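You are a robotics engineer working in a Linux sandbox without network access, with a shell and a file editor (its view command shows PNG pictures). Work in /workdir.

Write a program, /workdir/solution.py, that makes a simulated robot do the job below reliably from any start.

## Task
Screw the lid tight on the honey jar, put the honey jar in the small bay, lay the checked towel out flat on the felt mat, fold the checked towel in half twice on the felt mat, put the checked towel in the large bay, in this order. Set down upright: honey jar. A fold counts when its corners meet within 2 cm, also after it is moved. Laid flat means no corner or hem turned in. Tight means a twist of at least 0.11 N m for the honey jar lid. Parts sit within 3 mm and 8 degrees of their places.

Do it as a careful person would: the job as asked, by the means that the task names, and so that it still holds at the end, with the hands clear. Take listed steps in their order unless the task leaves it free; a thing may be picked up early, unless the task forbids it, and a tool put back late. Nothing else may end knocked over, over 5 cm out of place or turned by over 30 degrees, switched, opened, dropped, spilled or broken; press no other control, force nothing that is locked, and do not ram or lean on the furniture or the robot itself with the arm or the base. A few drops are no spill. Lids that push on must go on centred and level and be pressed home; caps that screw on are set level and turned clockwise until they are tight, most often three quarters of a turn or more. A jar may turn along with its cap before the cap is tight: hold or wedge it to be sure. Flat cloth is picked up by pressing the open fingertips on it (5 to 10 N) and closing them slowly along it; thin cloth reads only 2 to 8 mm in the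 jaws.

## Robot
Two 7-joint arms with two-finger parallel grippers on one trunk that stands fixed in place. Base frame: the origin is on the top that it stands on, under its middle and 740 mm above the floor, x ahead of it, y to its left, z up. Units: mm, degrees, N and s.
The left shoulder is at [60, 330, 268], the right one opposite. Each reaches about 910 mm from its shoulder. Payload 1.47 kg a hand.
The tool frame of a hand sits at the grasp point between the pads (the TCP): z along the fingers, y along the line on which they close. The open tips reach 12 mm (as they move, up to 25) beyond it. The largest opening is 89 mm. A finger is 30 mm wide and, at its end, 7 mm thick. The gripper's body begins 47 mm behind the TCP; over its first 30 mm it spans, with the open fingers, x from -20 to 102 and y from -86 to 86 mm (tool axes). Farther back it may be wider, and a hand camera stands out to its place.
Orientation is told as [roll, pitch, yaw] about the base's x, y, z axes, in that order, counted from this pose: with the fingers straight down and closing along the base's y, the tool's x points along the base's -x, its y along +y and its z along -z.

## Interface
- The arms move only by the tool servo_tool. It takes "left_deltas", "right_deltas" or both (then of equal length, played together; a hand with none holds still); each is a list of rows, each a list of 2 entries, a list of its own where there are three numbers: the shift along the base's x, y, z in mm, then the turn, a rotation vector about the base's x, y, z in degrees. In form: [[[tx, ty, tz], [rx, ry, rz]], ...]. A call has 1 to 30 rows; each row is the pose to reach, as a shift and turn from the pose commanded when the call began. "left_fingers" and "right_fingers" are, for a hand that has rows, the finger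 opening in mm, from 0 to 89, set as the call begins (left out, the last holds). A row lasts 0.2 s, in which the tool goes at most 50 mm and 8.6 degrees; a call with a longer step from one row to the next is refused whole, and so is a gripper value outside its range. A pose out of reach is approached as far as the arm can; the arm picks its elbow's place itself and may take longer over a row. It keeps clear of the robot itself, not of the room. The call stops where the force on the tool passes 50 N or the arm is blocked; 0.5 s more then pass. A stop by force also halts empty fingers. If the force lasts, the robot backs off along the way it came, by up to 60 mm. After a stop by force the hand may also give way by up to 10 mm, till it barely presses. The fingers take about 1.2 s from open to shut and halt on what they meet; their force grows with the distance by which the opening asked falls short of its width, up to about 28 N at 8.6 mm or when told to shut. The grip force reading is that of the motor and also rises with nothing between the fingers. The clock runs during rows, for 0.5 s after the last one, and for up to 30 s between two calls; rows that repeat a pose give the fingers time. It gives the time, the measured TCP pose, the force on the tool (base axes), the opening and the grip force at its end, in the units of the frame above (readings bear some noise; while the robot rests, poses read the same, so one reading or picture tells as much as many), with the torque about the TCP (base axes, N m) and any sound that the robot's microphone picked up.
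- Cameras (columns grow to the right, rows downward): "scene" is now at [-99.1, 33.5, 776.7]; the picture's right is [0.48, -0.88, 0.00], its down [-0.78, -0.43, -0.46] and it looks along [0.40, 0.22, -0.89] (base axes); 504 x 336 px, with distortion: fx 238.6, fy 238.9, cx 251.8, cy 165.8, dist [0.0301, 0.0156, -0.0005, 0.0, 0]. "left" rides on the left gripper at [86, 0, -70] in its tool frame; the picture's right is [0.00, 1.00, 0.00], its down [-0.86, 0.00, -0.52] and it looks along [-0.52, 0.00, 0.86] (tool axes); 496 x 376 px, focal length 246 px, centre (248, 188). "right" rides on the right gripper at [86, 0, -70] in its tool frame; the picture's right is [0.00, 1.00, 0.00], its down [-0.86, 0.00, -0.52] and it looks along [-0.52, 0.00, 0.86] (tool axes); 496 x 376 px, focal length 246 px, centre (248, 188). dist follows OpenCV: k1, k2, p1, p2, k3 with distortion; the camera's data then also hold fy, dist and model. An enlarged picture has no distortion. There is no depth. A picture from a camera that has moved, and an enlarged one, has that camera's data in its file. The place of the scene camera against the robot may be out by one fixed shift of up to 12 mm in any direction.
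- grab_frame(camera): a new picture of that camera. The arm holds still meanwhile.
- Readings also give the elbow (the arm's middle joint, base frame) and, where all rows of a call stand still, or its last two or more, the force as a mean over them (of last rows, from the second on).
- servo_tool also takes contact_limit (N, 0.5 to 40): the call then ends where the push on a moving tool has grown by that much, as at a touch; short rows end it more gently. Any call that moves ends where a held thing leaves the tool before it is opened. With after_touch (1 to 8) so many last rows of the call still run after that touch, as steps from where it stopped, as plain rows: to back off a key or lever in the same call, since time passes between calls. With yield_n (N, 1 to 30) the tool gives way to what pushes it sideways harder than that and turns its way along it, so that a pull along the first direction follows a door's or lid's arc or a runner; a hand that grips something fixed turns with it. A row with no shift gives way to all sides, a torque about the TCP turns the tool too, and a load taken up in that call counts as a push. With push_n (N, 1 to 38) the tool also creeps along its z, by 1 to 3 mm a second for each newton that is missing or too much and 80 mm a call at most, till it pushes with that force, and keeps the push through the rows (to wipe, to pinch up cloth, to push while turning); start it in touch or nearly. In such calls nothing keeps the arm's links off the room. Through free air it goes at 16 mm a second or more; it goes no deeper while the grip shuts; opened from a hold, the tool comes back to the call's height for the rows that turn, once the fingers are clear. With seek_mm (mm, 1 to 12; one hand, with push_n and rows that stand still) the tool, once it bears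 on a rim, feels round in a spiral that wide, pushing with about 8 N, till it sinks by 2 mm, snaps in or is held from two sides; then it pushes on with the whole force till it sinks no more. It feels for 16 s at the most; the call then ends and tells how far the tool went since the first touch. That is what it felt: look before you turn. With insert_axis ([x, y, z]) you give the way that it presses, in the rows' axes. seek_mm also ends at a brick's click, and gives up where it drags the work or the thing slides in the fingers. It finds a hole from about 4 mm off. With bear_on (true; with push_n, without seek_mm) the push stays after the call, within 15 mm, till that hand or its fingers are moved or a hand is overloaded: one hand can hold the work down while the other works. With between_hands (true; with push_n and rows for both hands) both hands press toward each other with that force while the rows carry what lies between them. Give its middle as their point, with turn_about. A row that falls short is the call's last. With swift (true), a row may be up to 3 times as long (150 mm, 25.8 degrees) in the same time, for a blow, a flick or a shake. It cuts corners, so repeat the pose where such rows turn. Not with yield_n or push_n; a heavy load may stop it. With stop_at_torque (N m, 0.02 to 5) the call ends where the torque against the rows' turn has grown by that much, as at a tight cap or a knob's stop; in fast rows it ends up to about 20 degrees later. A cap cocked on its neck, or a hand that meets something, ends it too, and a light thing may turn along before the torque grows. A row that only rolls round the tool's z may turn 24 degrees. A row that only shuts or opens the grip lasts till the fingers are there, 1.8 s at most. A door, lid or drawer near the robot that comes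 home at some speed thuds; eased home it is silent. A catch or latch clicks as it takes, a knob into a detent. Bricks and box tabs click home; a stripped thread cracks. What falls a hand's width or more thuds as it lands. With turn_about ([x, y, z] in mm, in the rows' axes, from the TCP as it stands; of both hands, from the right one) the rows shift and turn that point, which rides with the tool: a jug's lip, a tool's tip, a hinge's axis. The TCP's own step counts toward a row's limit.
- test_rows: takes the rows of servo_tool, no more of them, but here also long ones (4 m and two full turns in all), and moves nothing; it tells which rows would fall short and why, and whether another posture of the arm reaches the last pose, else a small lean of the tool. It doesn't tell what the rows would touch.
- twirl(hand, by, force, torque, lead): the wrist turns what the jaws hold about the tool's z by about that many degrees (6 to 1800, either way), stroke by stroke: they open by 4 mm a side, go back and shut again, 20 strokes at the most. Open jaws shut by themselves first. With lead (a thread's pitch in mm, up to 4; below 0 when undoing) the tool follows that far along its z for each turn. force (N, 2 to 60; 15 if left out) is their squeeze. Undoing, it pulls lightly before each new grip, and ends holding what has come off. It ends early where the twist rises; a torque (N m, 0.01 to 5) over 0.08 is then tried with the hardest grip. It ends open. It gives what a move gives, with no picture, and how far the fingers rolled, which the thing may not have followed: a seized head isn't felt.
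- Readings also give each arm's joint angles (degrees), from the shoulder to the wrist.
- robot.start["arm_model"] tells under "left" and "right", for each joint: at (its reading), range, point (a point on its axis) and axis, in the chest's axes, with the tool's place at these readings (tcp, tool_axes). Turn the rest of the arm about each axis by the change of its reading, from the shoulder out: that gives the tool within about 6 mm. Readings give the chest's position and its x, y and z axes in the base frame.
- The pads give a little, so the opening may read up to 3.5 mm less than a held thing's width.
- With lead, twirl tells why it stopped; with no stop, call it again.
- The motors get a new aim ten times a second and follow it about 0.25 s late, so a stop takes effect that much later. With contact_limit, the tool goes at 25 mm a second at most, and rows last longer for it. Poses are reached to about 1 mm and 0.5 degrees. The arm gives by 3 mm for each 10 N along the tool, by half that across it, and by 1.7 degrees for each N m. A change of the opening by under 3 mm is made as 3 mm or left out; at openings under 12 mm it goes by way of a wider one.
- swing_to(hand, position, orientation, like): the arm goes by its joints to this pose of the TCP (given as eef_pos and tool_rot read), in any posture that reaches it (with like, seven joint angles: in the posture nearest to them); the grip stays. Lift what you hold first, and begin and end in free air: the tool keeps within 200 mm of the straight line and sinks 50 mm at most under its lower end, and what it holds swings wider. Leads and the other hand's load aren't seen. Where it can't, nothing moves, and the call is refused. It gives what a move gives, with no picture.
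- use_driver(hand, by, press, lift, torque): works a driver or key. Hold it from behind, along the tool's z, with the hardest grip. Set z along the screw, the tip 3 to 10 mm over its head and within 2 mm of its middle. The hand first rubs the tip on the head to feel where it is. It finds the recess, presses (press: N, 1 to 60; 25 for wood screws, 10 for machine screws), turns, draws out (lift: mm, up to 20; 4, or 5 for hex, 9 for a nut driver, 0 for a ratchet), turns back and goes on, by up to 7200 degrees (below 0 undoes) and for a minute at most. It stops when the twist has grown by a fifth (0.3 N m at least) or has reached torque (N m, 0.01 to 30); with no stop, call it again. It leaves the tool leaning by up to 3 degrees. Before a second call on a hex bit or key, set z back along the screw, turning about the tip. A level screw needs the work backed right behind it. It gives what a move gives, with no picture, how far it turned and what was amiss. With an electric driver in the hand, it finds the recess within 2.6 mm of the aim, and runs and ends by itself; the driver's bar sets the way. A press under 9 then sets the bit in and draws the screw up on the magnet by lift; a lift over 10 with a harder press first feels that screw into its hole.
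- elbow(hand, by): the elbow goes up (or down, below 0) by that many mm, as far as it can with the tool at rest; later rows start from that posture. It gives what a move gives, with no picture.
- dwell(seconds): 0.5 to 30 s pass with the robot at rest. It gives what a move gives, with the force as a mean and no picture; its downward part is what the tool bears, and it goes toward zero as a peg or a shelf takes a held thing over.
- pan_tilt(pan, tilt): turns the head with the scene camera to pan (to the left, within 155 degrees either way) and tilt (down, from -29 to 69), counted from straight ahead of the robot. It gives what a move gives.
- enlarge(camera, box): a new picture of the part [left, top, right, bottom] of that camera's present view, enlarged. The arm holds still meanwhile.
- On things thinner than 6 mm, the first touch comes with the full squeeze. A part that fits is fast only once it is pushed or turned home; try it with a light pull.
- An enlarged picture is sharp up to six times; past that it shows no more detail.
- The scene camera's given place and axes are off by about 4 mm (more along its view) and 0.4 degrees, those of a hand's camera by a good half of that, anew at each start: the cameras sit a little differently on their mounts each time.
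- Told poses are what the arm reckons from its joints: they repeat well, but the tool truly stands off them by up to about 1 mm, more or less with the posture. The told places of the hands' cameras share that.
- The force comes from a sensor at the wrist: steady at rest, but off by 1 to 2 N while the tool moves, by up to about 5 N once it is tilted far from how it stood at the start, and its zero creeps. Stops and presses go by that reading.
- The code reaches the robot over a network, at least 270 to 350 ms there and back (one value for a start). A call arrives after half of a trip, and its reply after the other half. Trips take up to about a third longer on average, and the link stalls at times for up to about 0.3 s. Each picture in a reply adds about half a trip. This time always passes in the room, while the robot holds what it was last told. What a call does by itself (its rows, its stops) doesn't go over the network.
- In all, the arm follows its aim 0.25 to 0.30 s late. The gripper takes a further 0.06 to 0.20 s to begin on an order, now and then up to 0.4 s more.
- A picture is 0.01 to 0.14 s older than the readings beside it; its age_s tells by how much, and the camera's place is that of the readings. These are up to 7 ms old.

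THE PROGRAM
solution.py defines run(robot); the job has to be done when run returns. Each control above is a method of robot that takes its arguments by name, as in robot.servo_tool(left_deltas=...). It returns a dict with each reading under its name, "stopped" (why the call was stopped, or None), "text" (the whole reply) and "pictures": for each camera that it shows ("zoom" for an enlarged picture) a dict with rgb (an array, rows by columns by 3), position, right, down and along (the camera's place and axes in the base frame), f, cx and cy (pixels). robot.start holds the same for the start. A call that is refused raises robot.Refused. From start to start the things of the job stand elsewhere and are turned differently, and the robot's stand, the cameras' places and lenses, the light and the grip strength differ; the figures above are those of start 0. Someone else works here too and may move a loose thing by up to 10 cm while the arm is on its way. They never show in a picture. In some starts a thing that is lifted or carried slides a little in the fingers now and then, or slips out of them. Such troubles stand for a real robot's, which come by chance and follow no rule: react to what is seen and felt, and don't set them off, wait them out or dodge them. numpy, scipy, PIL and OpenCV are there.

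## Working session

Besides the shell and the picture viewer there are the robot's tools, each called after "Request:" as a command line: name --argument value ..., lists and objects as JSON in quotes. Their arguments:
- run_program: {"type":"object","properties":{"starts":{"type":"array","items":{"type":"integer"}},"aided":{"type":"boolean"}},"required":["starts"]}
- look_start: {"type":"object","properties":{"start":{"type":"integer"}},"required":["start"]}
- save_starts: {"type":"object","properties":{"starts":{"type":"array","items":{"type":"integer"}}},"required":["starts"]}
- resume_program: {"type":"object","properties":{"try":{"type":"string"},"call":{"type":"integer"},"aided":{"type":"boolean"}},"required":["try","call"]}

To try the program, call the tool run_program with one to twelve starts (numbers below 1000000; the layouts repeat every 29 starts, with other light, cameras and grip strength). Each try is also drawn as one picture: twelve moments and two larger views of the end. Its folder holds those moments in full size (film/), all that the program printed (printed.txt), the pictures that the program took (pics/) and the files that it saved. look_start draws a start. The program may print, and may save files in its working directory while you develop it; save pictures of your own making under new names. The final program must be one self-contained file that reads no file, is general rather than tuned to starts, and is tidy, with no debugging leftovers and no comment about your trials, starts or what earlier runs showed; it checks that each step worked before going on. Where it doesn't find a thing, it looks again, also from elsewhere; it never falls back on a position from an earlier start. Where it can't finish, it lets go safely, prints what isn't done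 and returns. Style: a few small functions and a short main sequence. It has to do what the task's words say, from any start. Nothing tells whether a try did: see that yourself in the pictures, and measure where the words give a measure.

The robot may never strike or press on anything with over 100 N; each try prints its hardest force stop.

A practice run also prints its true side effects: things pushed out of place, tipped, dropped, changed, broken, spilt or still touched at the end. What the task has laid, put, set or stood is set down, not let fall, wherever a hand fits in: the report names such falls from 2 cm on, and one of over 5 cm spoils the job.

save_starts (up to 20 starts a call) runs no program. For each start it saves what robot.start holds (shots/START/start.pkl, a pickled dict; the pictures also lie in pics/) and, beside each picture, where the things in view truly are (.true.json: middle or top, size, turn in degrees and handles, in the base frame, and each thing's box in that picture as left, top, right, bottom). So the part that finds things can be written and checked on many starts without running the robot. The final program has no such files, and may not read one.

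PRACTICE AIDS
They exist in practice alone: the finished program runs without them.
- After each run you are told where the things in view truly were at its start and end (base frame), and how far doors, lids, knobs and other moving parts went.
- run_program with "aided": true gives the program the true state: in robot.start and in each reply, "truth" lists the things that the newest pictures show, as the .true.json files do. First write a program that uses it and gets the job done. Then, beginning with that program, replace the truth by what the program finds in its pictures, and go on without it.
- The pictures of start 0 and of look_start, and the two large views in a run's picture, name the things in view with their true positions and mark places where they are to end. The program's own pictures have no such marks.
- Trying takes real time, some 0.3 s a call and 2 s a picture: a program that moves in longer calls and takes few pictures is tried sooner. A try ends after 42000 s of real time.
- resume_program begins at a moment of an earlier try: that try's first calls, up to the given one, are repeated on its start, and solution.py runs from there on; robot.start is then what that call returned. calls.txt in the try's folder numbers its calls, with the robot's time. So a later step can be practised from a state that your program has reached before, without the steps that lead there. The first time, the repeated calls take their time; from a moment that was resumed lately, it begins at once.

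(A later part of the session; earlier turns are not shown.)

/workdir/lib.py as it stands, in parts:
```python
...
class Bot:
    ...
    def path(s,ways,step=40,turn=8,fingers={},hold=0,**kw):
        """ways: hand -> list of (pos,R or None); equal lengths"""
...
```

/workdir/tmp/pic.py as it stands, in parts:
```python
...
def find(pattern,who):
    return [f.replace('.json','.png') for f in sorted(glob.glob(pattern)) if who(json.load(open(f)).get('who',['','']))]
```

```bash
cd /workdir; N=75 python3 tmp/f3.py 069 44 4 20 2 39 9 | grep -v "take_plea\|travel<pa\|press<pin" | cut -c1-200
```

```text
== 2 {'slack': 60, 'short': 55, 'high': 60, 'lag': 45, 'spare': 4, 'openings': [36, 46, 56], 'raise': 52}
#115 carry<dra [[551,307,2],[546,305,0],[386,-118,8],[385,-121,4]] 23 {l:(2.8,[407,344,32]),r:(2.8,[253,-58,32])}
#117 rise<rele [[551,307,2],[546,305,1],[386,-118,8],[385,-121,4]] 14 {l:(24.1,[408,344,78]),r:(24.1,[253,-58,78])}
#121 clamp_cor [[551,305,9],[546,303,7],[386,-118,7],[385,-121,4]] 14 {l:(2.4,[547,304,8])} corners [548.9 302.1] 2.4 [ 2.6  0.  24.5]
#126 nip<pinch [[550,306,9],[546,304,7],[386,-112,8],[384,-115,4]] 23 {r:(8.4,[418,344,32])}
#127 rise<nip [[548,307,9],[545,304,7],[386,-112,8],[384,-115,4]] 30 {r:(2.8,[418,342,39])} pleat 2.8 [ 4.9 -2.3  0.1]
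#128 carry_end [[436,17,138],[434,18,135],[386,-112,8],[384,-115,4]] 138 {l:(2.4,[433,18,136]),r:(2.8,[309,60,142])}
#129 fold_acro [[435,17,138],[434,18,135],[386,-112,8],[384,-115,4]] 138 {} corner [ 386.  -121.6] [ 382.5 -115.1]
#130 carry_end [[407,-45,87],[405,-44,85],[386,-112,8],[384,-115,4]] 87 {l:(2.4,[405,-44,85]),r:(2.8,[280,-4,88])}
#131 overview< [[407,-45,86],[405,-44,84],[386,-112,8],[384,-115,4]] 86 {}
#133 slip_off< [[410,-45,88],[408,-44,85],[386,-112,8],[384,-115,4]] 88 {r:(22.0,[278,-4,88])}
#141 fold_acro [[383,-107,38],[382,-106,39],[386,-112,6],[384,-116,4]] 46 {l:(2.4,[381,-106,38])}
#142 fold_acro [[383,-107,37],[382,-106,38],[386,-112,6],[384,-116,4]] 46 {}
#143 slip_off< [[383,-108,34],[378,-109,38],[386,-112,6],[384,-116,4]] 47 {l:(13.6,[381,-106,37])}
#144 slip_off< [[401,-64,21],[418,-41,20],[386,-113,6],[384,-116,4]] 35 {l:(13.6,[424,-123,38])}
#150 look<sear [[401,-64,21],[418,-41,20],[386,-113,6],[384,-116,4]] 34 {} packet on the mat [353.    9.6] [178.4 221.2] 0.9347241185461266
#152 look<see_ [[401,-64,21],[418,-41,20],[386,-113,6],[384,-116,4]] 34 {} side [array([307.2, 132.7]), array([467.7,  80.2])]
#159 nip<pinch [[400,-63,19],[418,-40,19],[384,-111,6],[382,-114,4]] 40 {r:(3.5,[318,120,33])}
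#161 clamp_pac [[401,-55,19],[417,-31,19],[388,-103,6],[386,-107,4]] 82 {r:(3.5,[314,107,95])}
#164 clamp_pac [[401,-54,19],[417,-30,19],[388,-103,6],[386,-106,4]] 82 {l:(70.0,[389,63,50])}
#165 clamp_pac [[401,-55,19],[417,-31,19],[388,-103,6],[386,-106,4]] 50 {r:(3.5,[317,119,49])}
#171 clamp_pac [[401,-55,19],[417,-31,20],[388,-103,6],[386,-106,4]] 69 {l:(3.1,[389,63,50])}
#172 clamp_pac [[401,-55,19],[417,-31,20],[388,-103,6],[386,-106,4]] 69 {} clamp 3.1
#173 carry<cla [[398,-49,88],[426,-50,122],[405,-39,124],[410,-28,123]] 345 {l:(3.1,[358,-32,314])}
#174 lay_in_ba [[55,594,73],[48,622,107],[42,596,109],[29,598,109]] 329 {l:(3.1,[47,549,300])}
#175 lay_in_ba [[50,593,73],[44,622,107],[40,596,110],[28,598,109]] 329 {}
#177 lay_in_ba [[106,586,7],[145,614,13],[143,593,12],[140,596,15]] 73 {l:(3.1,[301,549,44])}
#178 lay_in_ba [[106,586,7],[144,614,13],[143,593,12],[140,596,15]] 73 {}
#179 slip_off< [[106,586,7],[144,614,13],[143,593,12],[139,596,15]] 68 {l:(22.4,[301,549,44])}
#180 slip_off< [[106,586,7],[144,614,13],[143,593,12],[139,596,16]] 55 {l:(22.4,[300,549,119])}
#184 look<see_ [[106,586,7],[144,614,13],[143,593,12],[139,596,16]] 55 {} packet in the large bay [237.8 528.1] [254. 170.] 0.8430639184807781 DONE
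== 20 {'slack': 60, 'short': 70, 'high': 35, 'lag': 30, 'spare': 8, 'openings': [36, 46, 56], 'raise': 52}
#96 carry<dra [[596,299,-5],[594,298,-6],[437,-124,5],[434,-127,4]] 23 {l:(2.6,[458,342,31]),r:(2.6,[303,-63,33])}
#102 clamp_cor [[600,297,7],[596,296,5],[437,-124,5],[434,-127,4]] 11 {l:(2.6,[600,302,9])} corners [599.6 300.1] 2.6 [ 0.1  0.  24.5]
#107 nip<pinch [[599,298,6],[595,297,5],[437,-121,5],[434,-125,4]] 21 {r:(4.0,[470,341,33])}
#108 rise<nip [[599,298,6],[595,297,5],[437,-121,5],[434,-125,4]] 27 {r:(4.0,[468,338,39])} pleat 4.0 [ 4.5 -1.4 -0.4]
#109 carry_end [[480,2,117],[480,3,115],[437,-121,5],[434,-125,4]] 120 {l:(2.3,[481,2,122]),r:(4.0,[364,69,130])}
#110 fold_acro [[480,2,117],[480,3,115],[437,-121,5],[434,-125,4]] 120 {} corner [ 435.7 -126.7] [ 432.  -127.2]
#111 carry_end [[449,-70,54],[450,-70,52],[437,-121,5],[434,-125,4]] 55 {l:(2.3,[451,-70,60]),r:(4.0,[337,1,63])}
#112 overview< [[449,-70,54],[450,-71,52],[437,-121,5],[434,-125,4]] 54 {}
#114 slip_off< [[452,-72,56],[453,-72,54],[437,-121,5],[434,-125,4]] 56 {r:(22.1,[338,0,63])}
#122 fold_acro [[436,-110,32],[437,-109,32],[438,-121,5],[434,-125,4]] 44 {l:(2.3,[435,-116,38])}
#123 fold_acro [[436,-109,32],[437,-109,32],[438,-121,5],[434,-125,4]] 43 {}
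#124 slip_off< [[437,-109,31],[437,-108,33],[438,-121,5],[434,-125,4]] 40 {l:(13.5,[435,-116,38])}
#125 slip_off< [[439,-107,32],[440,-104,34],[438,-121,5],[434,-125,4]] 40 {l:(13.5,[476,-132,38])}
#131 look<sear [[439,-107,32],[440,-104,34],[438,-121,5],[434,-125,4]] 40 {} packet on the mat [395.    1.9] [178.6 221.7] 0.9511657917358476
#133 look<see_ [[439,-107,32],[440,-104,34],[438,-121,5],[434,-125,4]] 40 {} side [array([352.3, 129.4]), array([511.3,  67.9])]
#140 nip<pinch [[435,-97,35],[438,-90,38],[436,-116,5],[432,-120,4]] 40 {r:(4.3,[363,114,34])}
#141 rise<nip [[434,-97,34],[437,-91,38],[436,-116,5],[432,-120,4]] 40 {r:(4.0,[362,114,44])}
#142 clamp_pac [[435,-94,35],[438,-87,38],[437,-114,5],[434,-118,4]] 87 {r:(4.0,[357,102,96])}
#145 clamp_pac [[435,-94,35],[439,-86,38],[437,-113,5],[434,-117,4]] 87 {l:(70.0,[432,57,50])}
#146 clamp_pac [[436,-93,35],[439,-85,38],[437,-113,5],[434,-117,4]] 49 {r:(4.0,[362,114,50])}
#147 slip_off< [[435,-93,35],[439,-85,38],[437,-113,5],[434,-117,4]] 51 {r:(22.1,[362,114,50])}
#152 clamp_pac [[435,-94,35],[439,-85,38],[437,-113,5],[434,-117,4]] 78 {l:(3.3,[432,58,49])}
#153 clamp_pac [[435,-94,35],[439,-85,38],[437,-113,5],[434,-117,4]] 78 {} clamp 3.3
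#154 carry<cla [[425,-57,92],[432,-64,104],[452,-54,114],[459,-59,117]] 332 {l:(3.3,[396,-35,314])}
#155 lay_in_ba [[108,582,77],[113,592,89],[96,608,99],[97,618,103]] 316 {l:(3.3,[96,547,299])}
#156 lay_in_ba [[108,582,78],[113,592,90],[94,609,100],[95,618,104]] 317 {}
#157 lay_in_ba [[108,582,78],[112,592,90],[94,609,100],[94,618,104]] 317 {}
#158 lay_in_ba [[164,597,7],[184,611,9],[187,619,9],[186,622,10]] 63 {l:(4.0,[352,548,46])}
#160 slip_off< [[166,597,7],[185,611,9],[189,619,9],[188,622,10]] 59 {l:(22.1,[352,547,46])}
#161 slip_off< [[166,597,7],[186,611,9],[189,619,9],[190,622,10]] 30 {l:(22.1,[351,546,119])}
#165 look<see_ [[166,597,7],[186,611,9],[189,619,9],[190,622,10]] 30 {} packet in the large bay [285.3 526.8] [236.9 172.1] 0.9190968457648233 DONE
== 39 {'slack': 60, 'short': 70, 'high': 35, 'lag': 45, 'spare': 4, 'openings': [36, 46, 56], 'raise': 52}
#149 carry<dra [[547,297,-1],[546,304,-4],[383,-125,8],[384,-123,6]] 23 {l:(2.9,[407,343,32]),r:(2.6,[251,-62,33])}
#150 release<f [[547,296,-2],[545,304,-5],[383,-125,8],[384,-123,6]] 19 {l:(23.7,[407,343,31]),r:(23.7,[251,-62,33])}
#155 clamp_cor [[548,295,7],[546,302,8],[383,-125,8],[384,-123,6]] 16 {l:(2.9,[547,303,8])} corners [548.3 301.8] 2.9 [ 1.6  0.  24.5]
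#160 nip<pinch [[547,296,7],[545,303,8],[383,-120,8],[384,-120,7]] 25 {r:(2.6,[419,344,32])}
#161 rise<nip [[547,297,7],[545,303,8],[383,-120,8],[384,-120,7]] 30 {r:(2.6,[418,342,39])} pleat 2.6 [ 5.4 -2.4 -0.3]
#162 carry_end [[434,10,116],[431,15,123],[383,-120,8],[384,-120,7]] 123 {l:(2.6,[432,15,123]),r:(2.6,[312,67,130])}
#163 fold_acro [[434,10,116],[432,15,123],[383,-120,8],[384,-120,7]] 123 {} corner [ 384.1 -126.1] [ 380.8 -121.9]
#164 carry_end [[406,-55,53],[404,-50,60],[383,-120,8],[384,-120,7]] 60 {l:(2.6,[405,-51,60]),r:(2.6,[285,3,64])}
#165 overview< [[406,-55,52],[403,-51,59],[383,-120,9],[384,-120,7]] 59 {}
#167 slip_off< [[409,-56,54],[406,-51,60],[383,-120,8],[384,-120,7]] 60 {r:(21.8,[286,2,64])}
#169 fold_acro [[409,-56,54],[406,-51,61],[383,-120,8],[384,-120,7]] 61 {}
#170 fold_acro [[409,-56,54],[406,-51,61],[383,-120,8],[384,-120,7]] 61 {r:(21.8,[272,-14,136])} fold_and_stow: swing_to was refused: it found no way there; nothing mo
#174 carry<put [[320,-40,56],[318,-39,65],[343,222,4],[346,238,4]] 66 {l:(2.6,[318,-39,65])}
#175 release<p [[332,-27,55],[324,-20,69],[343,222,4],[346,238,4]] 69 {l:(43.5,[319,-39,65])}
#176 rise<rele [[347,-14,9],[345,19,11],[343,222,4],[346,238,4]] 46 {l:(43.5,[318,-40,109])}
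#188 nip<pinch [[333,-21,19],[356,12,15],[343,222,4],[346,238,4]] 52 {l:(2.6,[300,-66,32])}
#189 rise<nip [[328,-15,22],[356,14,6],[343,222,4],[346,238,4]] 50 {l:(2.6,[299,-64,41])}
#190 carry<tak [[272,-120,550],[262,-116,297],[342,-149,205],[362,-172,96]] 582 {l:(2.6,[315,-140,588])} TROUBLE late
== 4 {'slack': 60, 'short': 70, 'high': 20, 'lag': 45, 'spare': 4, 'openings': [36, 46, 56], 'raise': 52}
#170 carry<dra [[599,337,8],[594,333,4],[437,-88,7],[433,-88,4]] 23 {l:(2.7,[457,378,32]),r:(2.7,[302,-27,33])}
#171 release<f [[599,337,8],[594,333,5],[437,-88,7],[433,-88,4]] 20 {l:(23.6,[457,378,32]),r:(23.6,[302,-27,33])}
#172 rise<rele [[599,337,8],[594,333,4],[437,-88,7],[433,-88,4]] 15 {l:(23.6,[457,378,77]),r:(23.6,[302,-27,77])}
#176 clamp_cor [[600,336,8],[596,334,7],[437,-88,7],[433,-88,4]] 15 {l:(2.4,[598,340,9])} corners [598.5 337. ] 2.4 [ 0.6  0.  24.5]
#181 nip<pinch [[598,338,8],[595,336,7],[437,-82,7],[433,-83,4]] 22 {r:(4.8,[466,376,33])}
#182 rise<nip [[598,338,8],[595,336,7],[437,-82,7],[433,-83,4]] 29 {r:(3.6,[466,373,39])} pleat 3.6 [ 4.9 -2.4 -0.8]
#183 carry_end [[484,47,113],[483,47,111],[437,-82,7],[433,-83,4]] 113 {l:(2.4,[484,49,116]),r:(3.6,[364,106,123])}
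#184 fold_acro [[484,47,113],[483,47,112],[437,-82,7],[433,-83,4]] 113 {} corner [435.  -90.4] [433.  -82.1]
#185 carry_end [[457,-15,44],[457,-14,43],[437,-82,7],[433,-83,4]] 45 {l:(2.4,[458,-13,48]),r:(4.1,[338,45,48])}
#188 slip_off< [[458,-15,43],[458,-15,42],[437,-82,7],[433,-83,4]] 43 {r:(21.6,[341,43,48])}
#196 fold_acro [[434,-72,33],[434,-72,35],[434,-84,6],[433,-83,4]] 47 {l:(2.4,[433,-75,37])} TROUBLE late
== 44 {'slack': 60, 'short': 85, 'high': 60, 'lag': 60, 'spare': 4, 'openings': [36, 46, 56], 'raise': 52}
#169 carry<dra [[599,336,-1],[596,337,-5],[437,-88,5],[434,-90,4]] 23 {l:(2.8,[458,378,32]),r:(2.8,[303,-25,33])}
#170 release<f [[599,336,-1],[596,336,-5],[437,-88,5],[434,-90,4]] 20 {l:(23.6,[457,378,31]),r:(23.6,[303,-25,33])}
#171 rise<rele [[599,336,-1],[596,337,-5],[437,-88,5],[434,-90,4]] 10 {l:(23.6,[457,378,76]),r:(23.6,[302,-25,77])}
#175 clamp_cor [[600,334,8],[597,334,7],[437,-88,5],[434,-90,4]] 10 {l:(2.4,[598,339,8])} corners [599.3 336.6] 2.4 [ 1.5  0.  24.5]
#180 nip<pinch [[599,335,8],[597,335,7],[437,-84,6],[434,-87,4]] 23 {r:(3.2,[468,374,33])}
#181 rise<nip [[599,336,8],[596,335,7],[437,-84,6],[434,-87,4]] 29 {r:(3.2,[467,372,40])} pleat 3.2 [ 5.2 -2.4 -0.8]
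#182 carry_end [[490,60,133],[489,61,132],[437,-84,6],[434,-87,4]] 134 {l:(2.4,[489,62,136]),r:(3.2,[369,118,142])}
#183 fold_acro [[490,60,133],[489,61,132],[437,-84,6],[434,-87,4]] 134 {} corner [435.6 -89.1] [434.9 -84.3]
#184 carry_end [[465,-2,82],[464,-1,81],[437,-84,6],[434,-87,4]] 83 {l:(2.4,[464,0,85]),r:(3.2,[345,57,88])}
#185 overview< [[464,-3,82],[463,-1,81],[437,-84,6],[434,-87,4]] 83 {}
#187 slip_off< [[467,-3,83],[466,-2,83],[437,-84,6],[434,-87,4]] 84 {r:(22.0,[346,57,88])}
#195 fold_acro [[438,-75,34],[436,-76,36],[437,-84,6],[434,-87,4]] 45 {l:(2.4,[435,-77,38])}
#197 slip_off< [[438,-80,31],[431,-79,40],[437,-84,6],[434,-87,4]] 46 {l:(13.6,[435,-77,36])}
#198 slip_off< [[438,-84,24],[431,-80,40],[437,-84,6],[434,-87,4]] 46 {l:(13.6,[476,-93,38])}
#204 look<sear [[438,-84,24],[431,-80,40],[437,-84,6],[434,-87,4]] 46 {} packet on the mat [401.3  39.9] [174.5 240.3] 0.8974222700349241
#206 look<see_ [[438,-84,24],[431,-80,40],[437,-84,6],[434,-87,4]] 46 {} side [array([355.5, 162.9]), array([520.5, 119.4])]
#213 nip<pinch [[424,-72,25],[418,-66,41],[437,-81,6],[434,-84,4]] 51 {r:(2.8,[373,156,34])} TROUBLE late
```

```bash
cd /workdir; cat mont.py; F=""; for s in 33 38 31 2; do F="$F $(python3 - <<E
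import sys;sys.path.insert(0,'tmp')
from pic import *
fs=find('runs/069_start$s/my/*.json',lambda w:'fold_across' in w)
print(' '.join([fs[1],fs[3],fs[4],fs[6]]))
E
)"; done; echo $F; python3 mont.py tmp/m.png 4 0.8 $F
```

```text
import sys
from PIL import Image, ImageDraw
def mont(files,out,cols=3,scale=1.0):
    ims=[Image.open(f).convert('RGB') for f in files]
    ims=[im.resize((int(im.width*scale),int(im.height*scale)),Image.LANCZOS) if scale!=1 else im for im in ims]
    W=max(i.width for i in ims);H=max(i.height for i in ims)
    rows=(len(ims)+cols-1)//cols
    m=Image.new('RGB',(W*cols,H*rows))
    d=ImageDraw.Draw(m)
    for i,im in enumerate(ims):
        m.paste(im,((i%cols)*W,(i//cols)*H))
        t='/'.join(files[i].split('/')[-3:]).replace('/pics','')
        d.rectangle([(i%cols)*W,(i//cols)*H,(i%cols)*W+6*len(t)+4,(i//cols)*H+12],fill=(0,0,0))
        d.text(((i%cols)*W+2,(i//cols)*H),t,fill=(255,255,0))
    m.save(out)
if __name__=='__main__':
    mont(sys.argv[4:],sys.argv[1],int(sys.argv[2]),float(sys.argv[3]))
runs/069_start33/my/144_zoom.png runs/069_start33/my/152_zoom.png runs/069_start33/my/154_left.png runs/069_start33/my/159_left.png runs/069_start38/my/143_zoom.png runs/069_start38/my/151_zoom.png runs/069_start38/my/153_left.png runs/069_start38/my/158_left.png runs/069_start31/my/136_zoom.png runs/069_start31/my/144_zoom.png runs/069_start31/my/146_left.png runs/069_start31/my/151_left.png runs/069_start2/my/132_zoom.png runs/069_start2/my/140_zoom.png runs/069_start2/my/142_left.png runs/069_start2/my/147_left.png
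```

View /workdir/tmp/m.png

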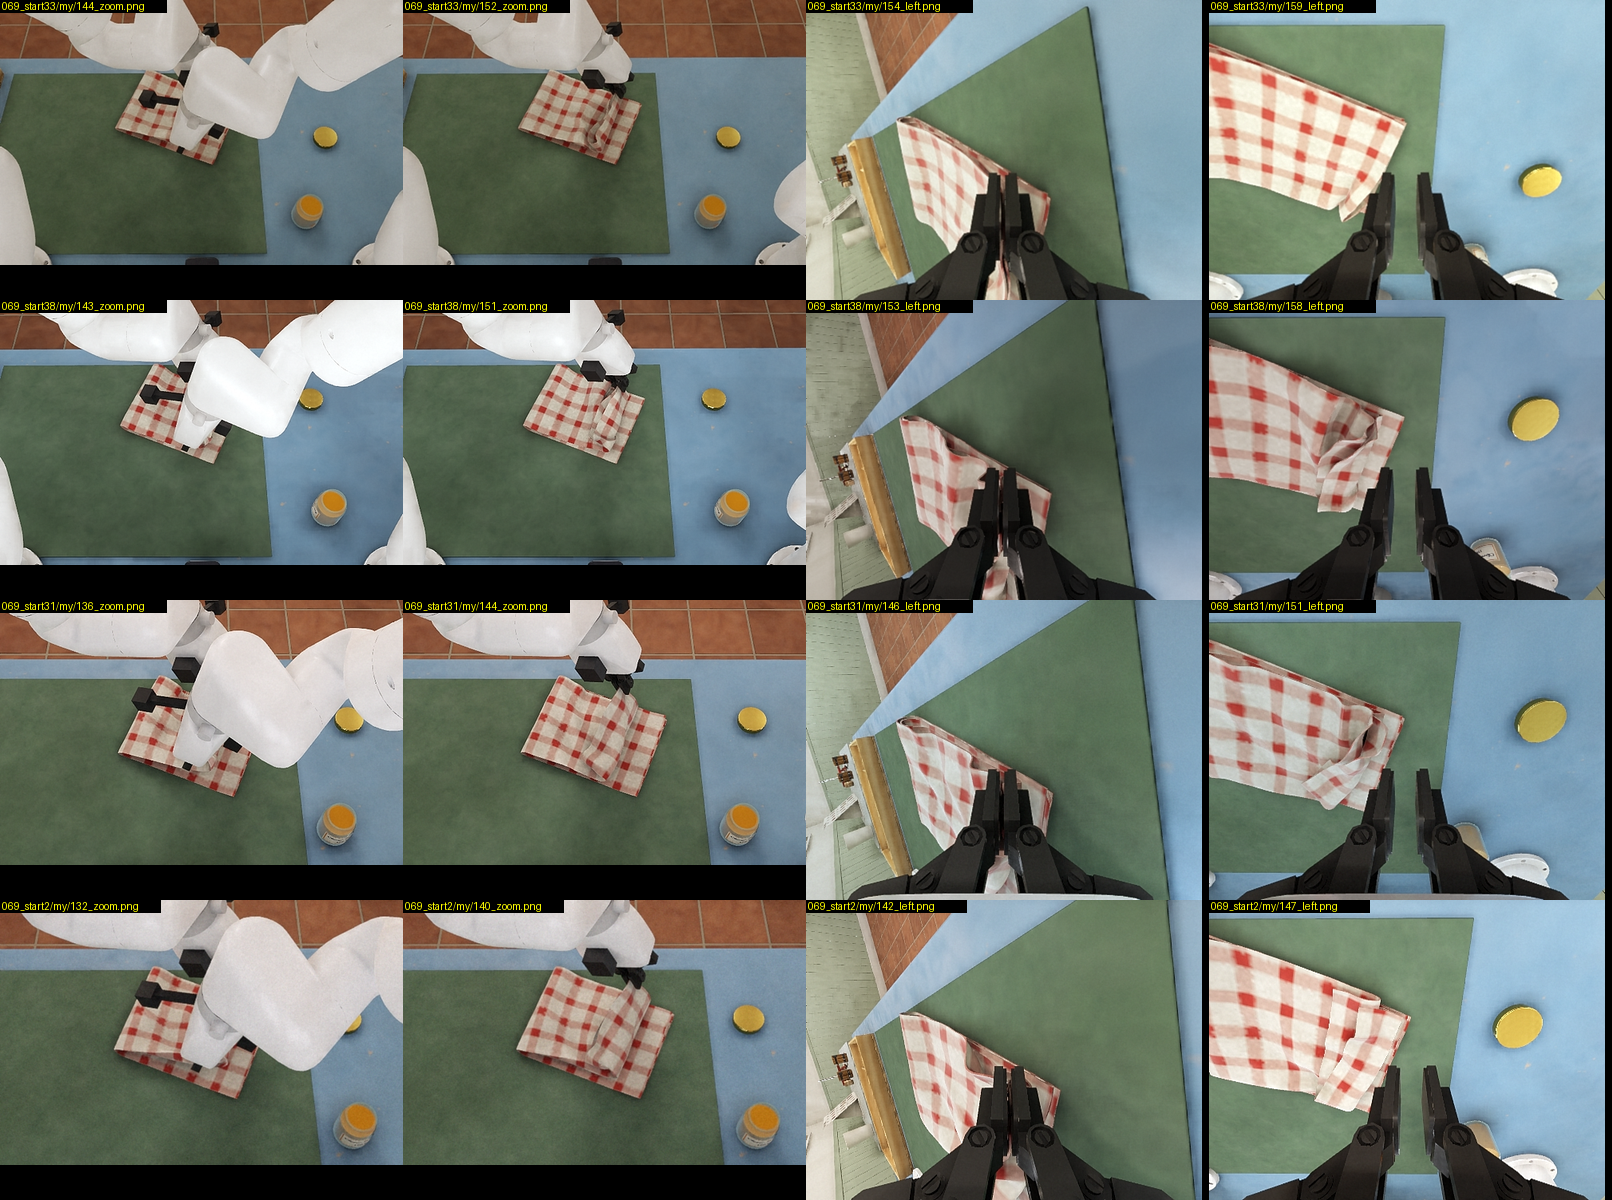

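```bash
cd /workdir; ls -d tmp/src* ; ls tmp/*.md *.md 2>/dev/null; sed -n '/^def fold_lengthwise/,/^def pinch_from_near/p' tmp/src_064/g_fold.py; for d in tmp/src_0*; do echo $d $(grep -h "^def " $d/g_*.py | sed 's/def //; s/(.*//' | tr '\n' ' '); done
```

```text
tmp/src_017
tmp/src_019
tmp/src_045
tmp/src_057
tmp/src_058
tmp/src_059
tmp/src_064
tmp/src_065
tmp/src_066
tmp/src_067
tmp/src_068
tmp/src_069
tmp/src_before_scene
def fold_lengthwise(rig, table, corners):
    """Lift the towel by the middles of its short sides, so that the halves hang together, and lay it down again."""
    for hand in HANDS:
        middle, yaw = (corners[1, SIDE[hand]] + corners[-1, SIDE[hand]]) / 2, 180 + 90 * SIDE[hand]
        middle, outward, _ = see_side(rig, hand, table, middle, SIDE[hand] * LEFTWARD, 160, yaw)
        if not pinch(rig, hand, pinching(hand, middle - PAD_INSET * outward, across(outward), yaw)):
            raise Trouble("the towel's side could not be pinched")
    x, y, _ = between_tips(rig)
    span = hang_between(rig, [x, y, 180], span_of(rig) + 8) - 3
    carry_edge(rig, [[table.edge + 45, y, 180], [table.edge + 45, y, 50]], span)
    carry_edge(rig, [[table.edge - 130, y, 30], [table.edge - 200, y, MAT_TOP + 5]], span, step=25)
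    release(rig, HANDS, 30)
    return check_size(rig, table, STRIP_SIZE, "first")


def pinch_from_near(rig, low, opening=PINCH_OPENING):
tmp/src_017
tmp/src_019 let_go keep_trying fold_and_stow
tmp/src_045 see_side check_size fold_lengthwise pinch_hems hold_middle fold_across clamp_packet stow_towel
tmp/src_057 see_side check_size fold_lengthwise pinch_hems hold_middle fold_across scooping smooth_packet clamp_packet lift_packet lay_in_bay
tmp/src_058 see_side check_size fold_lengthwise pinch_hems hold_middle fold_across scooping pinch_crease_end clamp_packet lay_in_bay
tmp/src_059 see_side check_size fold_lengthwise pinch_hems pinch_from_near hold_middle fold_across scooping pinch_crease_end clamp_packet lay_in_bay
tmp/src_064 see_side check_size fold_lengthwise pinch_from_near grip_ridge hold_middle fold_across scooping pinch_crease_end clamp_packet lay_in_bay
tmp/src_065 see_side check_size draw_strip fold_lengthwise jut_corners edgewise clamp_corners carry_end fold_across pinch_from_near scooping pinch_crease_end clamp_packet lay_in_bay
tmp/src_066 see_side check_size draw_strip fold_lengthwise see_corner edgewise clamp_corners take_pleat fold_across pinch_from_near scooping pinch_crease_end clamp_packet lay_in_bay
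tmp/src_067 see_side check_packet draw_strip fold_lengthwise strip_corner see_right_corner edgewise clamp_corners take_pleat fold_across pinch_from_near scooping pinch_crease_end clamp_packet see_bay lay_in_bay
tmp/src_068 see_side check_packet draw_strip fold_lengthwise strip_corner see_right_corner edgewise clamp_corners take_pleat fold_across pinch_from_near scooping pinch_crease_end clamp_packet see_bay lay_in_bay
tmp/src_069 see_side check_packet draw_strip fold_lengthwise strip_corner see_right_corner edgewise clamp_corners take_pleat fold_across pinch_from_near scooping pinch_crease_end clamp_packet see_bay lay_in_baygrep: tmp/src_017/g_*.py: No such file or directory
```

```bash
cd /workdir; sed -n '/^def grip_ridge/,/^def scooping/p' tmp/src_064/g_fold.py; sed -n '/^def pinch_hems/,/^def pinch_from_near/p' tmp/src_059/g_fold.py;  sed -n '/^def carry_end/,/^def pinch_from_near/p' tmp/src_065/g_fold.py; ls runs | sed 's/_start.*//' | uniq -c | tr '\n' ' '
```

```text
def grip_ridge(rig, hem, outward):
    """Close the left hand on the open end of the ridge and bring it level; tell whether both layers came along."""
    grasp = leaning(hem - VARIANT.get("inset", 8) * outward, outward, 30, 180 + heading(outward), VARIANT.get("tip", 11))
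    rig.go("left", placed(grasp, z=grasp[2] + 50), grasp, step=25, fingers=OPEN)
    rig.picture("left")
    rig.grip(["left"], 0)
    rig.pinched["left"] = TIP_MIDDLE
    level = swivel(rig.pose("left"), tips(rig, "left"), tips(rig, "left"), [*(-12 * across(outward)), 0])
    rig.go("left", tips_at(level, tips(rig, "left")[:2], tips(rig, "right")[2] - VARIANT.get("sag", 4), TIP_MIDDLE), step=10, turn=4)
    beneath = cloth_ahead(rig.picture("left"), tips(rig, "left") + [*(15 * outward), 0], outward, (-6, 0, 6))
    print("beneath", beneath, rig.width("left"), rig.width("right"))
    return beneath < 21 and rig.width("left") > 1.3


def hold_middle(rig, table, strip):
    """Take the strip by its middle. Lifting the crease raises a ridge in both layers, right across to the hems."""
    hem, outward, outline = see_side(rig, "left", table, strip.at(strip.size[0] / 2 - 20, 0), AHEAD, 230, 180, 5)
    hem -= VARIANT.get("bias", 0) * across(outward)
    depth = ((hem - outline[np.abs((outline - hem) @ across(outward)) < 25]) @ outward).max()
    rig.go("left", leaning(hem + 20 * outward, outward, 30, 180 + heading(outward), 100))
    spots = [hem - (depth - VARIANT.get("over", 8) - more) * outward for more in (0, 4, 8)]
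    if not any(pinch_from_near(rig, pinching("right", spot, across(outward), 360), VARIANT.get("wide", 60)) for spot in spots):
        raise Trouble("the strip's crease could not be pinched")
    rise(rig, ["right"], VARIANT.get("lift", 42) - tips(rig, "right")[2])
    rig.picture("left")
    if not grip_ridge(rig, hem, outward):
        raise Trouble("the strip's hems could not be gripped")


def fold_across(rig, table, strip):
    """Lift the strip by its middle and lay it down doubled, with the new crease to the left."""
    hold_middle(rig, table, strip)
    apart = unit((tips(rig, "right") - tips(rig, "left"))[:2])
    rig.go("right", rig.pose("right") + [*(15 * apart), 0, 0, 0, 0], contact_limit=VARIANT.get("taut", 1.5), may_stop=True)
    x, y, _ = between_tips(rig)
    sag = VARIANT.get("sag", 4)
    shift_pair(rig, [[x, y, 235 - sag / 2]], step=25)
    x, end = table.edge - 160, max(200, table.mat.centre[1] - 45)
    shift_pair(rig, [[x, end - 300, 225 - sag / 2]], -heading(-apart), step=30, rest=5)
    rig.picture("left")
    for back, z, slope, slant in ((200, 135, 60, 0), (90, 40, 20, 0), (0, 20, 0, 1)):
        lag = {"left": sag * direction(slope), "right": 0}
        rig.move({hand: [swivel(rig.pose(hand), tips(rig, hand), [tips(rig, hand)[0], *([end - back, z] - lag[hand] * np.ones(2))],
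                                [-slant * {"left": 45, "right": 15}[hand], 0, 0])] for hand in HANDS}, step=18, turn=6)
    check_pinches(rig)
    slip_off(rig, HANDS)
    rig.go("right", rig.pose("right") + [-30, -150, 50, 0, 0, 0])
    packet = check_size(rig, table, PACKET_SIZE, "second")
    look(rig, "left", packet.at(packet.size[0] / 2 + 10, -packet.size[1] / 2 + 40), 130, 180)
    return packet


def scooping(xy, outward, z):
def pinch_hems(rig, hem, outward):
    """Pinch both layers at the strip's open side, and tell whether the lower one came along.

    The fingers first draw the upper hem back. Either the lower one clings to it, or it is
    left bare for the far corners of the fingers.
    """
    yaw = 180 + heading(outward)
    press(rig, "left", leaning(hem - 14 * outward, -outward, 7, yaw, MAT_TOP + 2 * LAYER), PINCH_OPENING, 4)
    rig.go("left", rig.pose("left") - [*(VARIANT.get("drag", 20) * outward), 0, 0, 0, 0], step=6, push_n=4)
    rise(rig, ["left"], 15)
    moved = cloth_ahead(rig.picture("left"), np.append(hem, MAT_TOP), outward, (-14, 14))
    if not pinch(rig, "left", leaning(hem + (moved - VARIANT.get("far", 6)) * outward, outward, 18, yaw)):
        return False
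    rise(rig, ["left"], 26)
    beneath = cloth_ahead(rig.picture("left"), tips(rig, "left") + [*(6 * outward), 0], outward, (-6, 0, 6))
    rise(rig, ["left"], -26)
    print("beneath", beneath, rig.width("left"), moved)
    if beneath > 21:
        release(rig, ["left"])
    return "left" in rig.pinched


def pinch_from_near(rig, low, opening=PINCH_OPENING):
def carry_end(rig, side, points, **options):
    """Carry the strip's end: the corners through the points, the crease at `side` from them."""
    left, right = rig.pose("left"), rig.pose("right")
    rig.move({"left": [tips_at(left, point[:2], point[2], rig.pinched["left"]) for point in points],
              "right": [holding("right", np.add(point, side), right[5], rig.pinched["right"]) for point in points]}, **options)
    check_pinches(rig)


def fold_across(rig, table):
    """Hang the strip up by its right end, lay its lower half down, and bring the held end back over that."""
    corner = jut_corners(rig, table)
    clamp_corners(rig, table, corner)
    side = tips(rig, "right") - tips(rig, "left")
    carry_end(rig, side, [tips(rig, "left") + [0, 30, 70]], step=25)
    rig.picture("left")
    skew = VARIANT.get("skew", SKEW)
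    side = np.append(Rotation.from_euler("z", -skew, degrees=True).apply(side)[:2], VARIANT.get("dz", 0))
    x, y = table.edge - 80, max(200, table.mat.centre[1] - 45) - PACKET_SIZE[1]
    top = np.array([x, y - 30, 470])
    left = edgewise(top, 55, VARIANT.get("psi", 15) - skew)
    rig.move({"left": [tips_at(left, top[:2], top[2], rig.pinched["left"])],
              "right": [holding("right", top + side, rig.pose("right")[5] - skew, rig.pinched["right"])]}, step=30, rest=6)
    check_pinches(rig)
    rig.overview()
    apex = VARIANT.get("apex", 250)
    carry_end(rig, side, [[x, y + left, z] for left, z in ((-15, 430), (40, 385), (apex + 15, 435 - apex))], step=25)
    rig.picture("left")
    carry_end(rig, side, [[x, y + 120, VARIANT.get("arc", 160)]], step=25)
    toward = AHEAD - LEFTWARD
    outline = find_towel(dict(rig.picture("left"), fingers=[]), table, [x - 30, y + 30], 150, MAT_TOP + 2)
    if outline is None:
        raise Trouble("the strip's lower end was not seen")
    corner, missing = corner_of(outline, toward)
    print("lower", corner, missing)
    x, y = (corner if missing < 15 else tip_of(outline, toward)[0]) - 3 * toward
    carry_end(rig, side, [[x, y + 45, 0.55 * VARIANT.get("arc", 160)], [x, y, 20]], step=18)
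    rig.picture("left")
    rig.go("right", placed(rig.pose("right"), z=rig.pose("right")[2] - tips(rig, "right")[2] + 11))
    rig.grip(["left"], 16, rows=3)
    rig.go("left", rig.pose("left") + [50, 0, 0, 0, 0, 0], rig.pose("left") + [60, 20, 80, 0, 0, 0], step=15, may_stop=True)
    del rig.pinched["left"]
    slip_off(rig, ["right"])
    rig.go("right", rig.pose("right") + [-30, -150, 50, 0, 0, 0])
    packet = check_size(rig, table, PACKET_SIZE, "second")
    look(rig, "left", packet.at(packet.size[0] / 2 + 10, -packet.size[1] / 2 + 40), 130, 180)
    return packet


def pinch_from_near(rig, low, opening=PINCH_OPENING):
      1 004       1 005       1 006       1 007       1 008       1 009       4 010       1 011       1 012       2 013      12 014      12 015       1 016      12 017       3 018      12 019       1 020       1 021       1 022       1 023       1 024       1 025       1 026       1 027       1 028       1 029       1 030       1 031       1 032       1 033       1 034       1 035       1 036       1 037       1 038       1 039       1 040       1 041       1 042       1 043       1 044       1 045       1 046       1 047       1 048       1 049       1 050       1 051       1 052       1 053       1 054       1 055       1 056       1 057      12 058      12 059       1 060       1 061       1 062       1 063      12 064      12 065      12 066      12 067      12 068      12 069 
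```

```bash
cd /workdir; N=90 python3 tmp/f3.py 064 42 36 30 44 | grep -v "travel<pa\|press<pin" | cut -c1-170 | head -110
```

```text
== 30 {'lift': 44, 'sag': 4, 'turn': 90, 'wide': 48}
#160 carry<car [[449,299,6],[448,298,4],[447,-158,6],[447,-160,4]] 23 {l:(2.8,[301,286,33]),r:(2.8,[301,-148,32])}
#161 release<f [[449,299,6],[448,298,4],[448,-158,6],[447,-160,4]] 14 {l:(30.1,[302,286,33]),r:(29.4,[301,-148,32])}
#169 look<sear [[449,299,6],[448,298,4],[448,-158,6],[447,-160,4]] 12 {} first [368.6  68.6] [175.  468.5] 0.9474037843631299
#171 look<see_ [[449,299,6],[448,298,4],[448,-158,6],[447,-160,4]] 12 {} side [array([448. , 300.8]), array([ 446.5, -161.2])]
#178 nip<pinch [[436,293,6],[436,296,4],[431,-149,6],[433,-155,4]] 28 {r:(7.1,[300,70,30])}
#179 rise<nip [[435,291,6],[435,295,4],[432,-148,6],[433,-155,4]] 30 {r:(2.5,[298,70,40])}
#180 rise<hold [[434,286,6],[434,290,4],[430,-143,6],[431,-150,4]] 57 {r:(2.5,[298,70,69])}
#184 grip_ridg [[437,278,6],[437,283,4],[438,-129,5],[433,-145,4]] 57 {l:(3.1,[445,70,40])}
#185 grip_ridg [[438,275,6],[438,280,4],[440,-125,5],[435,-140,4]] 62 {l:(3.1,[440,70,68])}
#186 grip_ridg [[439,274,6],[438,280,4],[440,-125,5],[435,-140,4]] 62 {} beneath 11.491822547055458 3.1 2.5
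#187 fold_acro [[439,272,6],[439,278,4],[440,-121,5],[436,-136,4]] 61 {r:(2.5,[289,70,69])}
#188 shift_pai [[426,79,23],[422,81,10],[431,74,28],[423,76,12]] 253 {l:(2.8,[440,70,260]),r:(2.5,[290,70,260])}
#189 shift_pai [[405,-104,13],[401,-97,4],[413,-114,16],[400,-105,4]] 241 {l:(2.8,[420,-100,248]),r:(2.5,[270,-99,249])}
#190 fold_acro [[406,-104,12],[401,-97,4],[412,-114,16],[400,-105,4]] 241 {}
#191 fold_acro [[410,-87,4],[398,-104,4],[410,-111,6],[405,-108,5]] 154 {l:(2.8,[420,-2,161]),r:(2.5,[270,0,160])}
#192 fold_acro [[411,-81,4],[398,-98,4],[414,-91,7],[406,-102,5]] 59 {l:(2.8,[420,106,65]),r:(2.5,[270,109,64])}
#193 fold_acro [[407,-8,4],[395,-22,4],[415,-7,6],[403,-23,5]] 35 {l:(2.8,[420,215,40]),r:(2.5,[270,207,44])}
#194 slip_off< [[407,-8,4],[395,-22,4],[415,-8,5],[403,-23,5]] 37 {l:(22.0,[420,215,40]),r:(22.3,[270,206,44])}
#202 look<sear [[407,-8,4],[395,-22,4],[415,-8,5],[403,-23,5]] 34 {} second [334.7 100.1] [183.9 250.6] 0.9176800018970372
#206 look<see_ [[407,-8,4],[395,-22,4],[415,-8,5],[403,-23,5]] 34 {} side [array([245.2, 193.4]), array([423.7, 214.4])]
#213 nip<pinch [[407,-8,4],[395,-22,4],[413,-8,6],[401,-23,5]] 34 {r:(3.1,[261,188,31])}
#215 clamp_pac [[407,-6,4],[395,-20,4],[411,-1,7],[400,-19,5]] 87 {r:(3.1,[263,177,89])}
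#218 clamp_pac [[407,-6,4],[395,-20,4],[410,3,8],[400,-17,6]] 87 {l:(69.8,[353,173,50])}
#225 clamp_pac [[407,-6,4],[395,-20,4],[410,3,8],[400,-17,5]] 65 {l:(3.1,[353,173,50])}
#226 clamp_pac [[407,-6,4],[395,-20,4],[410,3,8],[400,-17,5]] 65 {} clamp 3.1
#227 carry<cla [[401,81,103],[396,80,92],[381,63,104],[395,72,92]] 339 {l:(3.1,[365,74,314])}
#228 lay_in_ba [[42,586,89],[43,582,78],[59,562,88],[52,579,77]] 324 {l:(3.1,[47,548,300])}
#229 lay_in_ba [[39,586,89],[41,582,78],[58,562,88],[50,579,77]] 324 {}
#230 lay_in_ba [[40,586,89],[41,582,78],[58,562,88],[50,579,77]] 324 {}
#231 lay_in_ba [[147,616,7],[137,606,7],[153,574,7],[140,592,7]] 69 {l:(3.1,[318,548,45])}
#233 slip_off< [[147,616,7],[137,605,7],[153,574,7],[141,592,7]] 69 {l:(22.3,[318,548,44])}
#234 slip_off< [[148,616,7],[138,605,7],[154,574,7],[142,592,7]] 51 {l:(22.3,[318,548,120])}
#238 look<lay_ [[148,616,7],[138,605,7],[154,574,7],[142,592,7]] 51 {} laid DONE
== 36 {'lift': 44, 'sag': 4, 'turn': -90, 'wide': 48}
#165 carry<car [[448,297,5],[445,298,4],[446,-155,12],[447,-161,4]] 24 {l:(2.9,[300,285,32]),r:(2.9,[300,-147,34])}
#174 look<sear [[448,297,5],[445,298,4],[446,-155,12],[447,-161,4]] 13 {} first [367.9  65. ] [174.9 468.7] 0.9472491368703381
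#176 look<see_ [[448,297,5],[445,298,4],[446,-155,12],[447,-161,4]] 13 {} side [array([450.3, 295.1]), array([ 445.8, -163.9])]
#183 nip<pinch [[436,291,6],[436,293,4],[430,-149,12],[432,-156,4]] 24 {r:(3.5,[298,69,30])}
#184 rise<nip [[433,288,6],[433,289,4],[430,-150,12],[432,-156,4]] 31 {r:(3.5,[296,67,39])}
#185 rise<hold [[430,282,6],[430,284,4],[429,-144,12],[431,-150,4]] 60 {r:(3.5,[296,66,69])}
#189 grip_ridg [[434,273,5],[432,278,4],[437,-130,11],[432,-147,4]] 60 {l:(3.5,[444,66,40])}
#190 grip_ridg [[436,269,5],[433,275,4],[439,-125,11],[433,-142,4]] 63 {l:(3.5,[439,66,67])}
#191 grip_ridg [[436,269,5],[433,275,4],[439,-125,11],[433,-142,4]] 63 {} beneath 14.974770549272659 3.5 3.5
#192 fold_acro [[436,267,5],[434,273,4],[440,-122,11],[434,-140,4]] 63 {r:(3.5,[290,66,69])}
#193 shift_pai [[441,78,26],[429,72,11],[441,66,31],[429,70,11]] 254 {l:(3.5,[439,66,258]),r:(3.5,[290,66,260])}
#194 shift_pai [[423,-98,17],[408,-98,4],[425,-112,22],[406,-101,4]] 244 {l:(3.5,[420,-100,249]),r:(3.5,[270,-100,250])}
#195 fold_acro [[423,-94,17],[408,-98,4],[425,-111,22],[406,-101,4]] 244 {}
#196 fold_acro [[424,-85,4],[406,-106,4],[420,-108,27],[410,-112,4]] 154 {l:(3.5,[420,-2,159]),r:(3.5,[270,0,160])}
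#197 fold_acro [[426,-76,4],[411,-93,4],[430,-83,15],[419,-100,4]] 61 {l:(3.5,[419,107,66]),r:(3.5,[270,110,65])}
#198 fold_acro [[420,-5,4],[405,-19,4],[426,-2,14],[413,-22,6]] 37 {l:(3.5,[420,216,41]),r:(3.5,[270,206,43])}
#199 slip_off< [[420,-5,4],[405,-19,4],[426,-3,14],[413,-22,6]] 33 {l:(21.8,[420,215,40]),r:(21.8,[270,206,43])}
#207 look<sear [[420,-5,4],[405,-19,4],[426,-3,14],[413,-22,6]] 33 {} second [341.4  99.4] [179.9 251.5] 0.9303090008348072
#211 look<see_ [[420,-5,4],[405,-19,4],[426,-3,14],[413,-22,6]] 33 {} side [array([259.9, 212.6]), array([424.9, 218.6])]
#218 nip<pinch [[416,-2,4],[400,-16,4],[417,2,15],[405,-17,6]] 36 {r:(3.8,[276,206,34])}
#219 rise<nip [[416,-3,4],[400,-16,4],[417,2,15],[405,-17,6]] 36 {r:(3.5,[276,205,43])}
#220 clamp_pac [[417,5,4],[402,-10,4],[418,10,15],[406,-11,6]] 81 {r:(3.5,[275,194,89])}
#221 clamp_pac [[417,5,4],[401,-10,4],[418,9,15],[406,-11,6]] 81 {l:(69.4,[356,236,57])}
#222 clamp_pac [[417,5,4],[401,-10,4],[418,10,15],[406,-11,6]] 81 {}
#223 clamp_pac [[417,5,4],[401,-10,4],[418,9,15],[406,-11,6]] 81 {l:(69.4,[359,175,49])}
#224 clamp_pac [[417,5,4],[401,-10,4],[417,9,16],[406,-11,6]] 45 {r:(3.5,[276,205,48])}
#231 clamp_pac [[417,5,4],[401,-10,4],[417,9,16],[406,-11,6]] 65 {} clamp 3.2
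#232 carry<cla [[415,99,114],[402,95,103],[414,85,119],[405,94,102]] 342 {l:(3.2,[363,75,316])}
#233 lay_in_ba [[79,475,97],[74,492,85],[65,473,102],[75,485,85]] 325 {l:(3.2,[48,520,299])}
#234 lay_in_ba [[76,474,96],[71,490,85],[64,472,102],[72,484,85]] 325 {}
#235 lay_in_ba [[76,474,96],[71,490,85],[62,471,102],[72,484,85]] 325 {}
#236 lay_in_ba [[161,459,7],[146,478,7],[160,461,18],[145,468,9]] 72 {l:(3.8,[319,518,46])}
#238 slip_off< [[160,459,7],[146,478,7],[160,461,18],[145,468,9]] 68 {l:(22.1,[318,518,45])}
#243 look<lay_ [[160,459,7],[146,478,7],[160,461,18],[145,468,9]] 32 {} laid DONE
== 42 {'lift': 52, 'sag': 11, 'turn': 90, 'wide': 60}
#166 carry<car [[446,296,6],[444,295,4],[447,-157,9],[446,-160,4]] 23 {l:(2.9,[300,286,32]),r:(2.9,[300,-146,33])}
#167 release<f [[446,296,7],[444,295,4],[446,-157,9],[446,-160,4]] 13 {l:(29.7,[300,286,33]),r:(29.9,[299,-146,33])}
#175 look<sear [[446,296,7],[444,295,4],[446,-157,9],[446,-160,4]] 11 {} first [366.6  71.8] [175.5 466.5] 0.9379723527633496
#177 look<see_ [[446,296,7],[444,295,4],[446,-157,9],[446,-160,4]] 11 {} side [array([441.9, 301.3]), array([ 443.4, -160.7])]
#184 nip<pinch [[434,291,7],[435,291,4],[429,-149,9],[430,-153,4]] 24 {r:(3.5,[297,72,30])}
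#185 rise<nip [[432,289,7],[433,289,4],[429,-149,9],[430,-153,4]] 30 {r:(3.5,[296,69,39])}
#186 rise<hold [[428,280,7],[429,280,4],[428,-142,9],[429,-146,4]] 68 {r:(3.3,[297,69,77])}
#190 grip_ridg [[438,260,7],[436,264,4],[440,-118,8],[438,-127,4]] 68 {l:(4.4,[445,70,40])}
#191 grip_ridg [[440,256,7],[438,259,4],[443,-114,8],[440,-123,4]] 71 {l:(4.4,[440,70,68])}
#192 grip_ridg [[440,256,7],[438,259,4],[443,-114,8],[440,-123,4]] 71 {} beneath 9.509690137116946 4.4 3.3
#193 fold_acro [[441,254,7],[439,257,4],[443,-112,8],[441,-120,4]] 71 {r:(3.3,[287,69,77])}
#194 shift_pai [[440,78,30],[436,75,22],[447,57,31],[440,75,21]] 254 {l:(4.4,[439,70,252]),r:(3.3,[287,69,260])}
#195 shift_pai [[421,-82,19],[417,-84,11],[427,-104,19],[420,-85,10]] 243 {l:(4.4,[420,-100,241]),r:(3.3,[268,-99,250])}
#196 fold_acro [[421,-100,19],[416,-104,11],[427,-122,21],[419,-104,9]] 243 {}
#197 fold_acro [[426,-72,4],[415,-103,4],[423,-110,12],[421,-108,5]] 155 {l:(4.4,[420,-6,154]),r:(3.3,[268,0,160])}
#198 fold_acro [[426,-71,4],[418,-88,4],[426,-90,11],[424,-94,5]] 65 {l:(4.4,[420,100,64]),r:(3.5,[268,110,64])}
#199 fold_acro [[422,1,4],[416,-12,4],[425,-5,11],[421,-15,4]] 40 {l:(4.0,[420,208,40]),r:(3.5,[268,207,44])}
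#200 slip_off< [[422,1,4],[416,-12,4],[425,-6,11],[421,-15,4]] 37 {l:(22.0,[420,209,40]),r:(21.6,[268,207,44])}
#208 look<sear [[422,1,4],[416,-12,4],[425,-6,11],[421,-15,4]] 29 {} second [340.4 105.5] [174.3 245.2] 0.9489871071476328
#213 look<see_ [[422,1,4],[416,-12,4],[425,-6,11],[421,-15,4]] 29 {} side [array([257.9, 215.6]), array([425.9, 217.1])]
#220 nip<pinch [[420,2,4],[413,-10,4],[417,-3,12],[413,-12,5]] 27 {r:(3.5,[274,208,33])}
#221 rise<nip [[420,4,4],[412,-9,4],[417,-1,12],[413,-10,5]] 34 {r:(3.5,[272,209,44])}
#222 clamp_pac [[420,12,4],[413,-1,4],[417,7,12],[414,-2,5]] 80 {r:(3.5,[273,198,90])}
#223 clamp_pac [[420,13,4],[413,0,4],[417,7,12],[414,-2,5]] 80 {l:(70.0,[356,237,57])}
#226 clamp_pac [[420,12,4],[413,-1,4],[417,6,12],[413,-3,5]] 46 {r:(3.5,[272,209,50])}
#232 clamp_pac [[420,12,4],[413,-1,4],[416,6,12],[413,-3,5]] 66 {l:(3.3,[357,175,50])}
#233 clamp_pac [[420,12,4],[413,-1,4],[416,6,12],[413,-3,5]] 66 {} clamp 3.3
#234 carry<cla [[419,78,120],[408,80,108],[419,62,117],[416,79,108]] 340 {l:(3.3,[358,75,314])}
#235 lay_in_ba [[47,611,105],[46,601,93],[67,610,103],[48,610,93]] 326 {l:(3.3,[46,551,300])}
#236 lay_in_ba [[46,610,105],[45,601,92],[67,610,103],[47,609,93]] 326 {}
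#237 lay_in_ba [[46,610,105],[45,601,92],[67,610,103],[46,609,93]] 326 {}
#238 lay_in_ba [[153,613,12],[146,610,12],[160,618,7],[147,615,11]] 71 {l:(3.5,[315,551,45])}
#239 lay_in_ba [[153,612,12],[146,610,12],[160,618,7],[147,615,11]] 71 {}
#240 slip_off< [[153,613,12],[146,610,12],[160,618,7],[147,615,11]] 67 {l:(21.6,[315,551,45])}
#241 slip_off< [[154,612,12],[146,610,12],[160,618,7],[147,615,11]] 19 {l:(21.6,[315,550,120])}
#245 look<lay_ [[154,612,12],[146,610,12],[160,618,7],[147,615,11]] 19 {} laid DONE
== 44 {'lift': 44, 'sag': 4, 'turn': -90, 'wide': 60}
#192 carry<car [[498,356,7],[498,351,4],[500,-98,8],[498,-105,4]] 22 {l:(2.8,[352,342,32]),r:(2.8,[352,-92,32])}
#193 release<f [[498,356,7],[498,351,4],[500,-99,8],[498,-105,4]] 20 {l:(30.0,[352,342,32]),r:(30.0,[351,-92,32])}
#201 look<sear [[498,356,7],[498,351,4],[500,-99,8],[498,-105,4]] 18 {} first [419.6 127.2] [173. 474.] 0.9450540580756023
```

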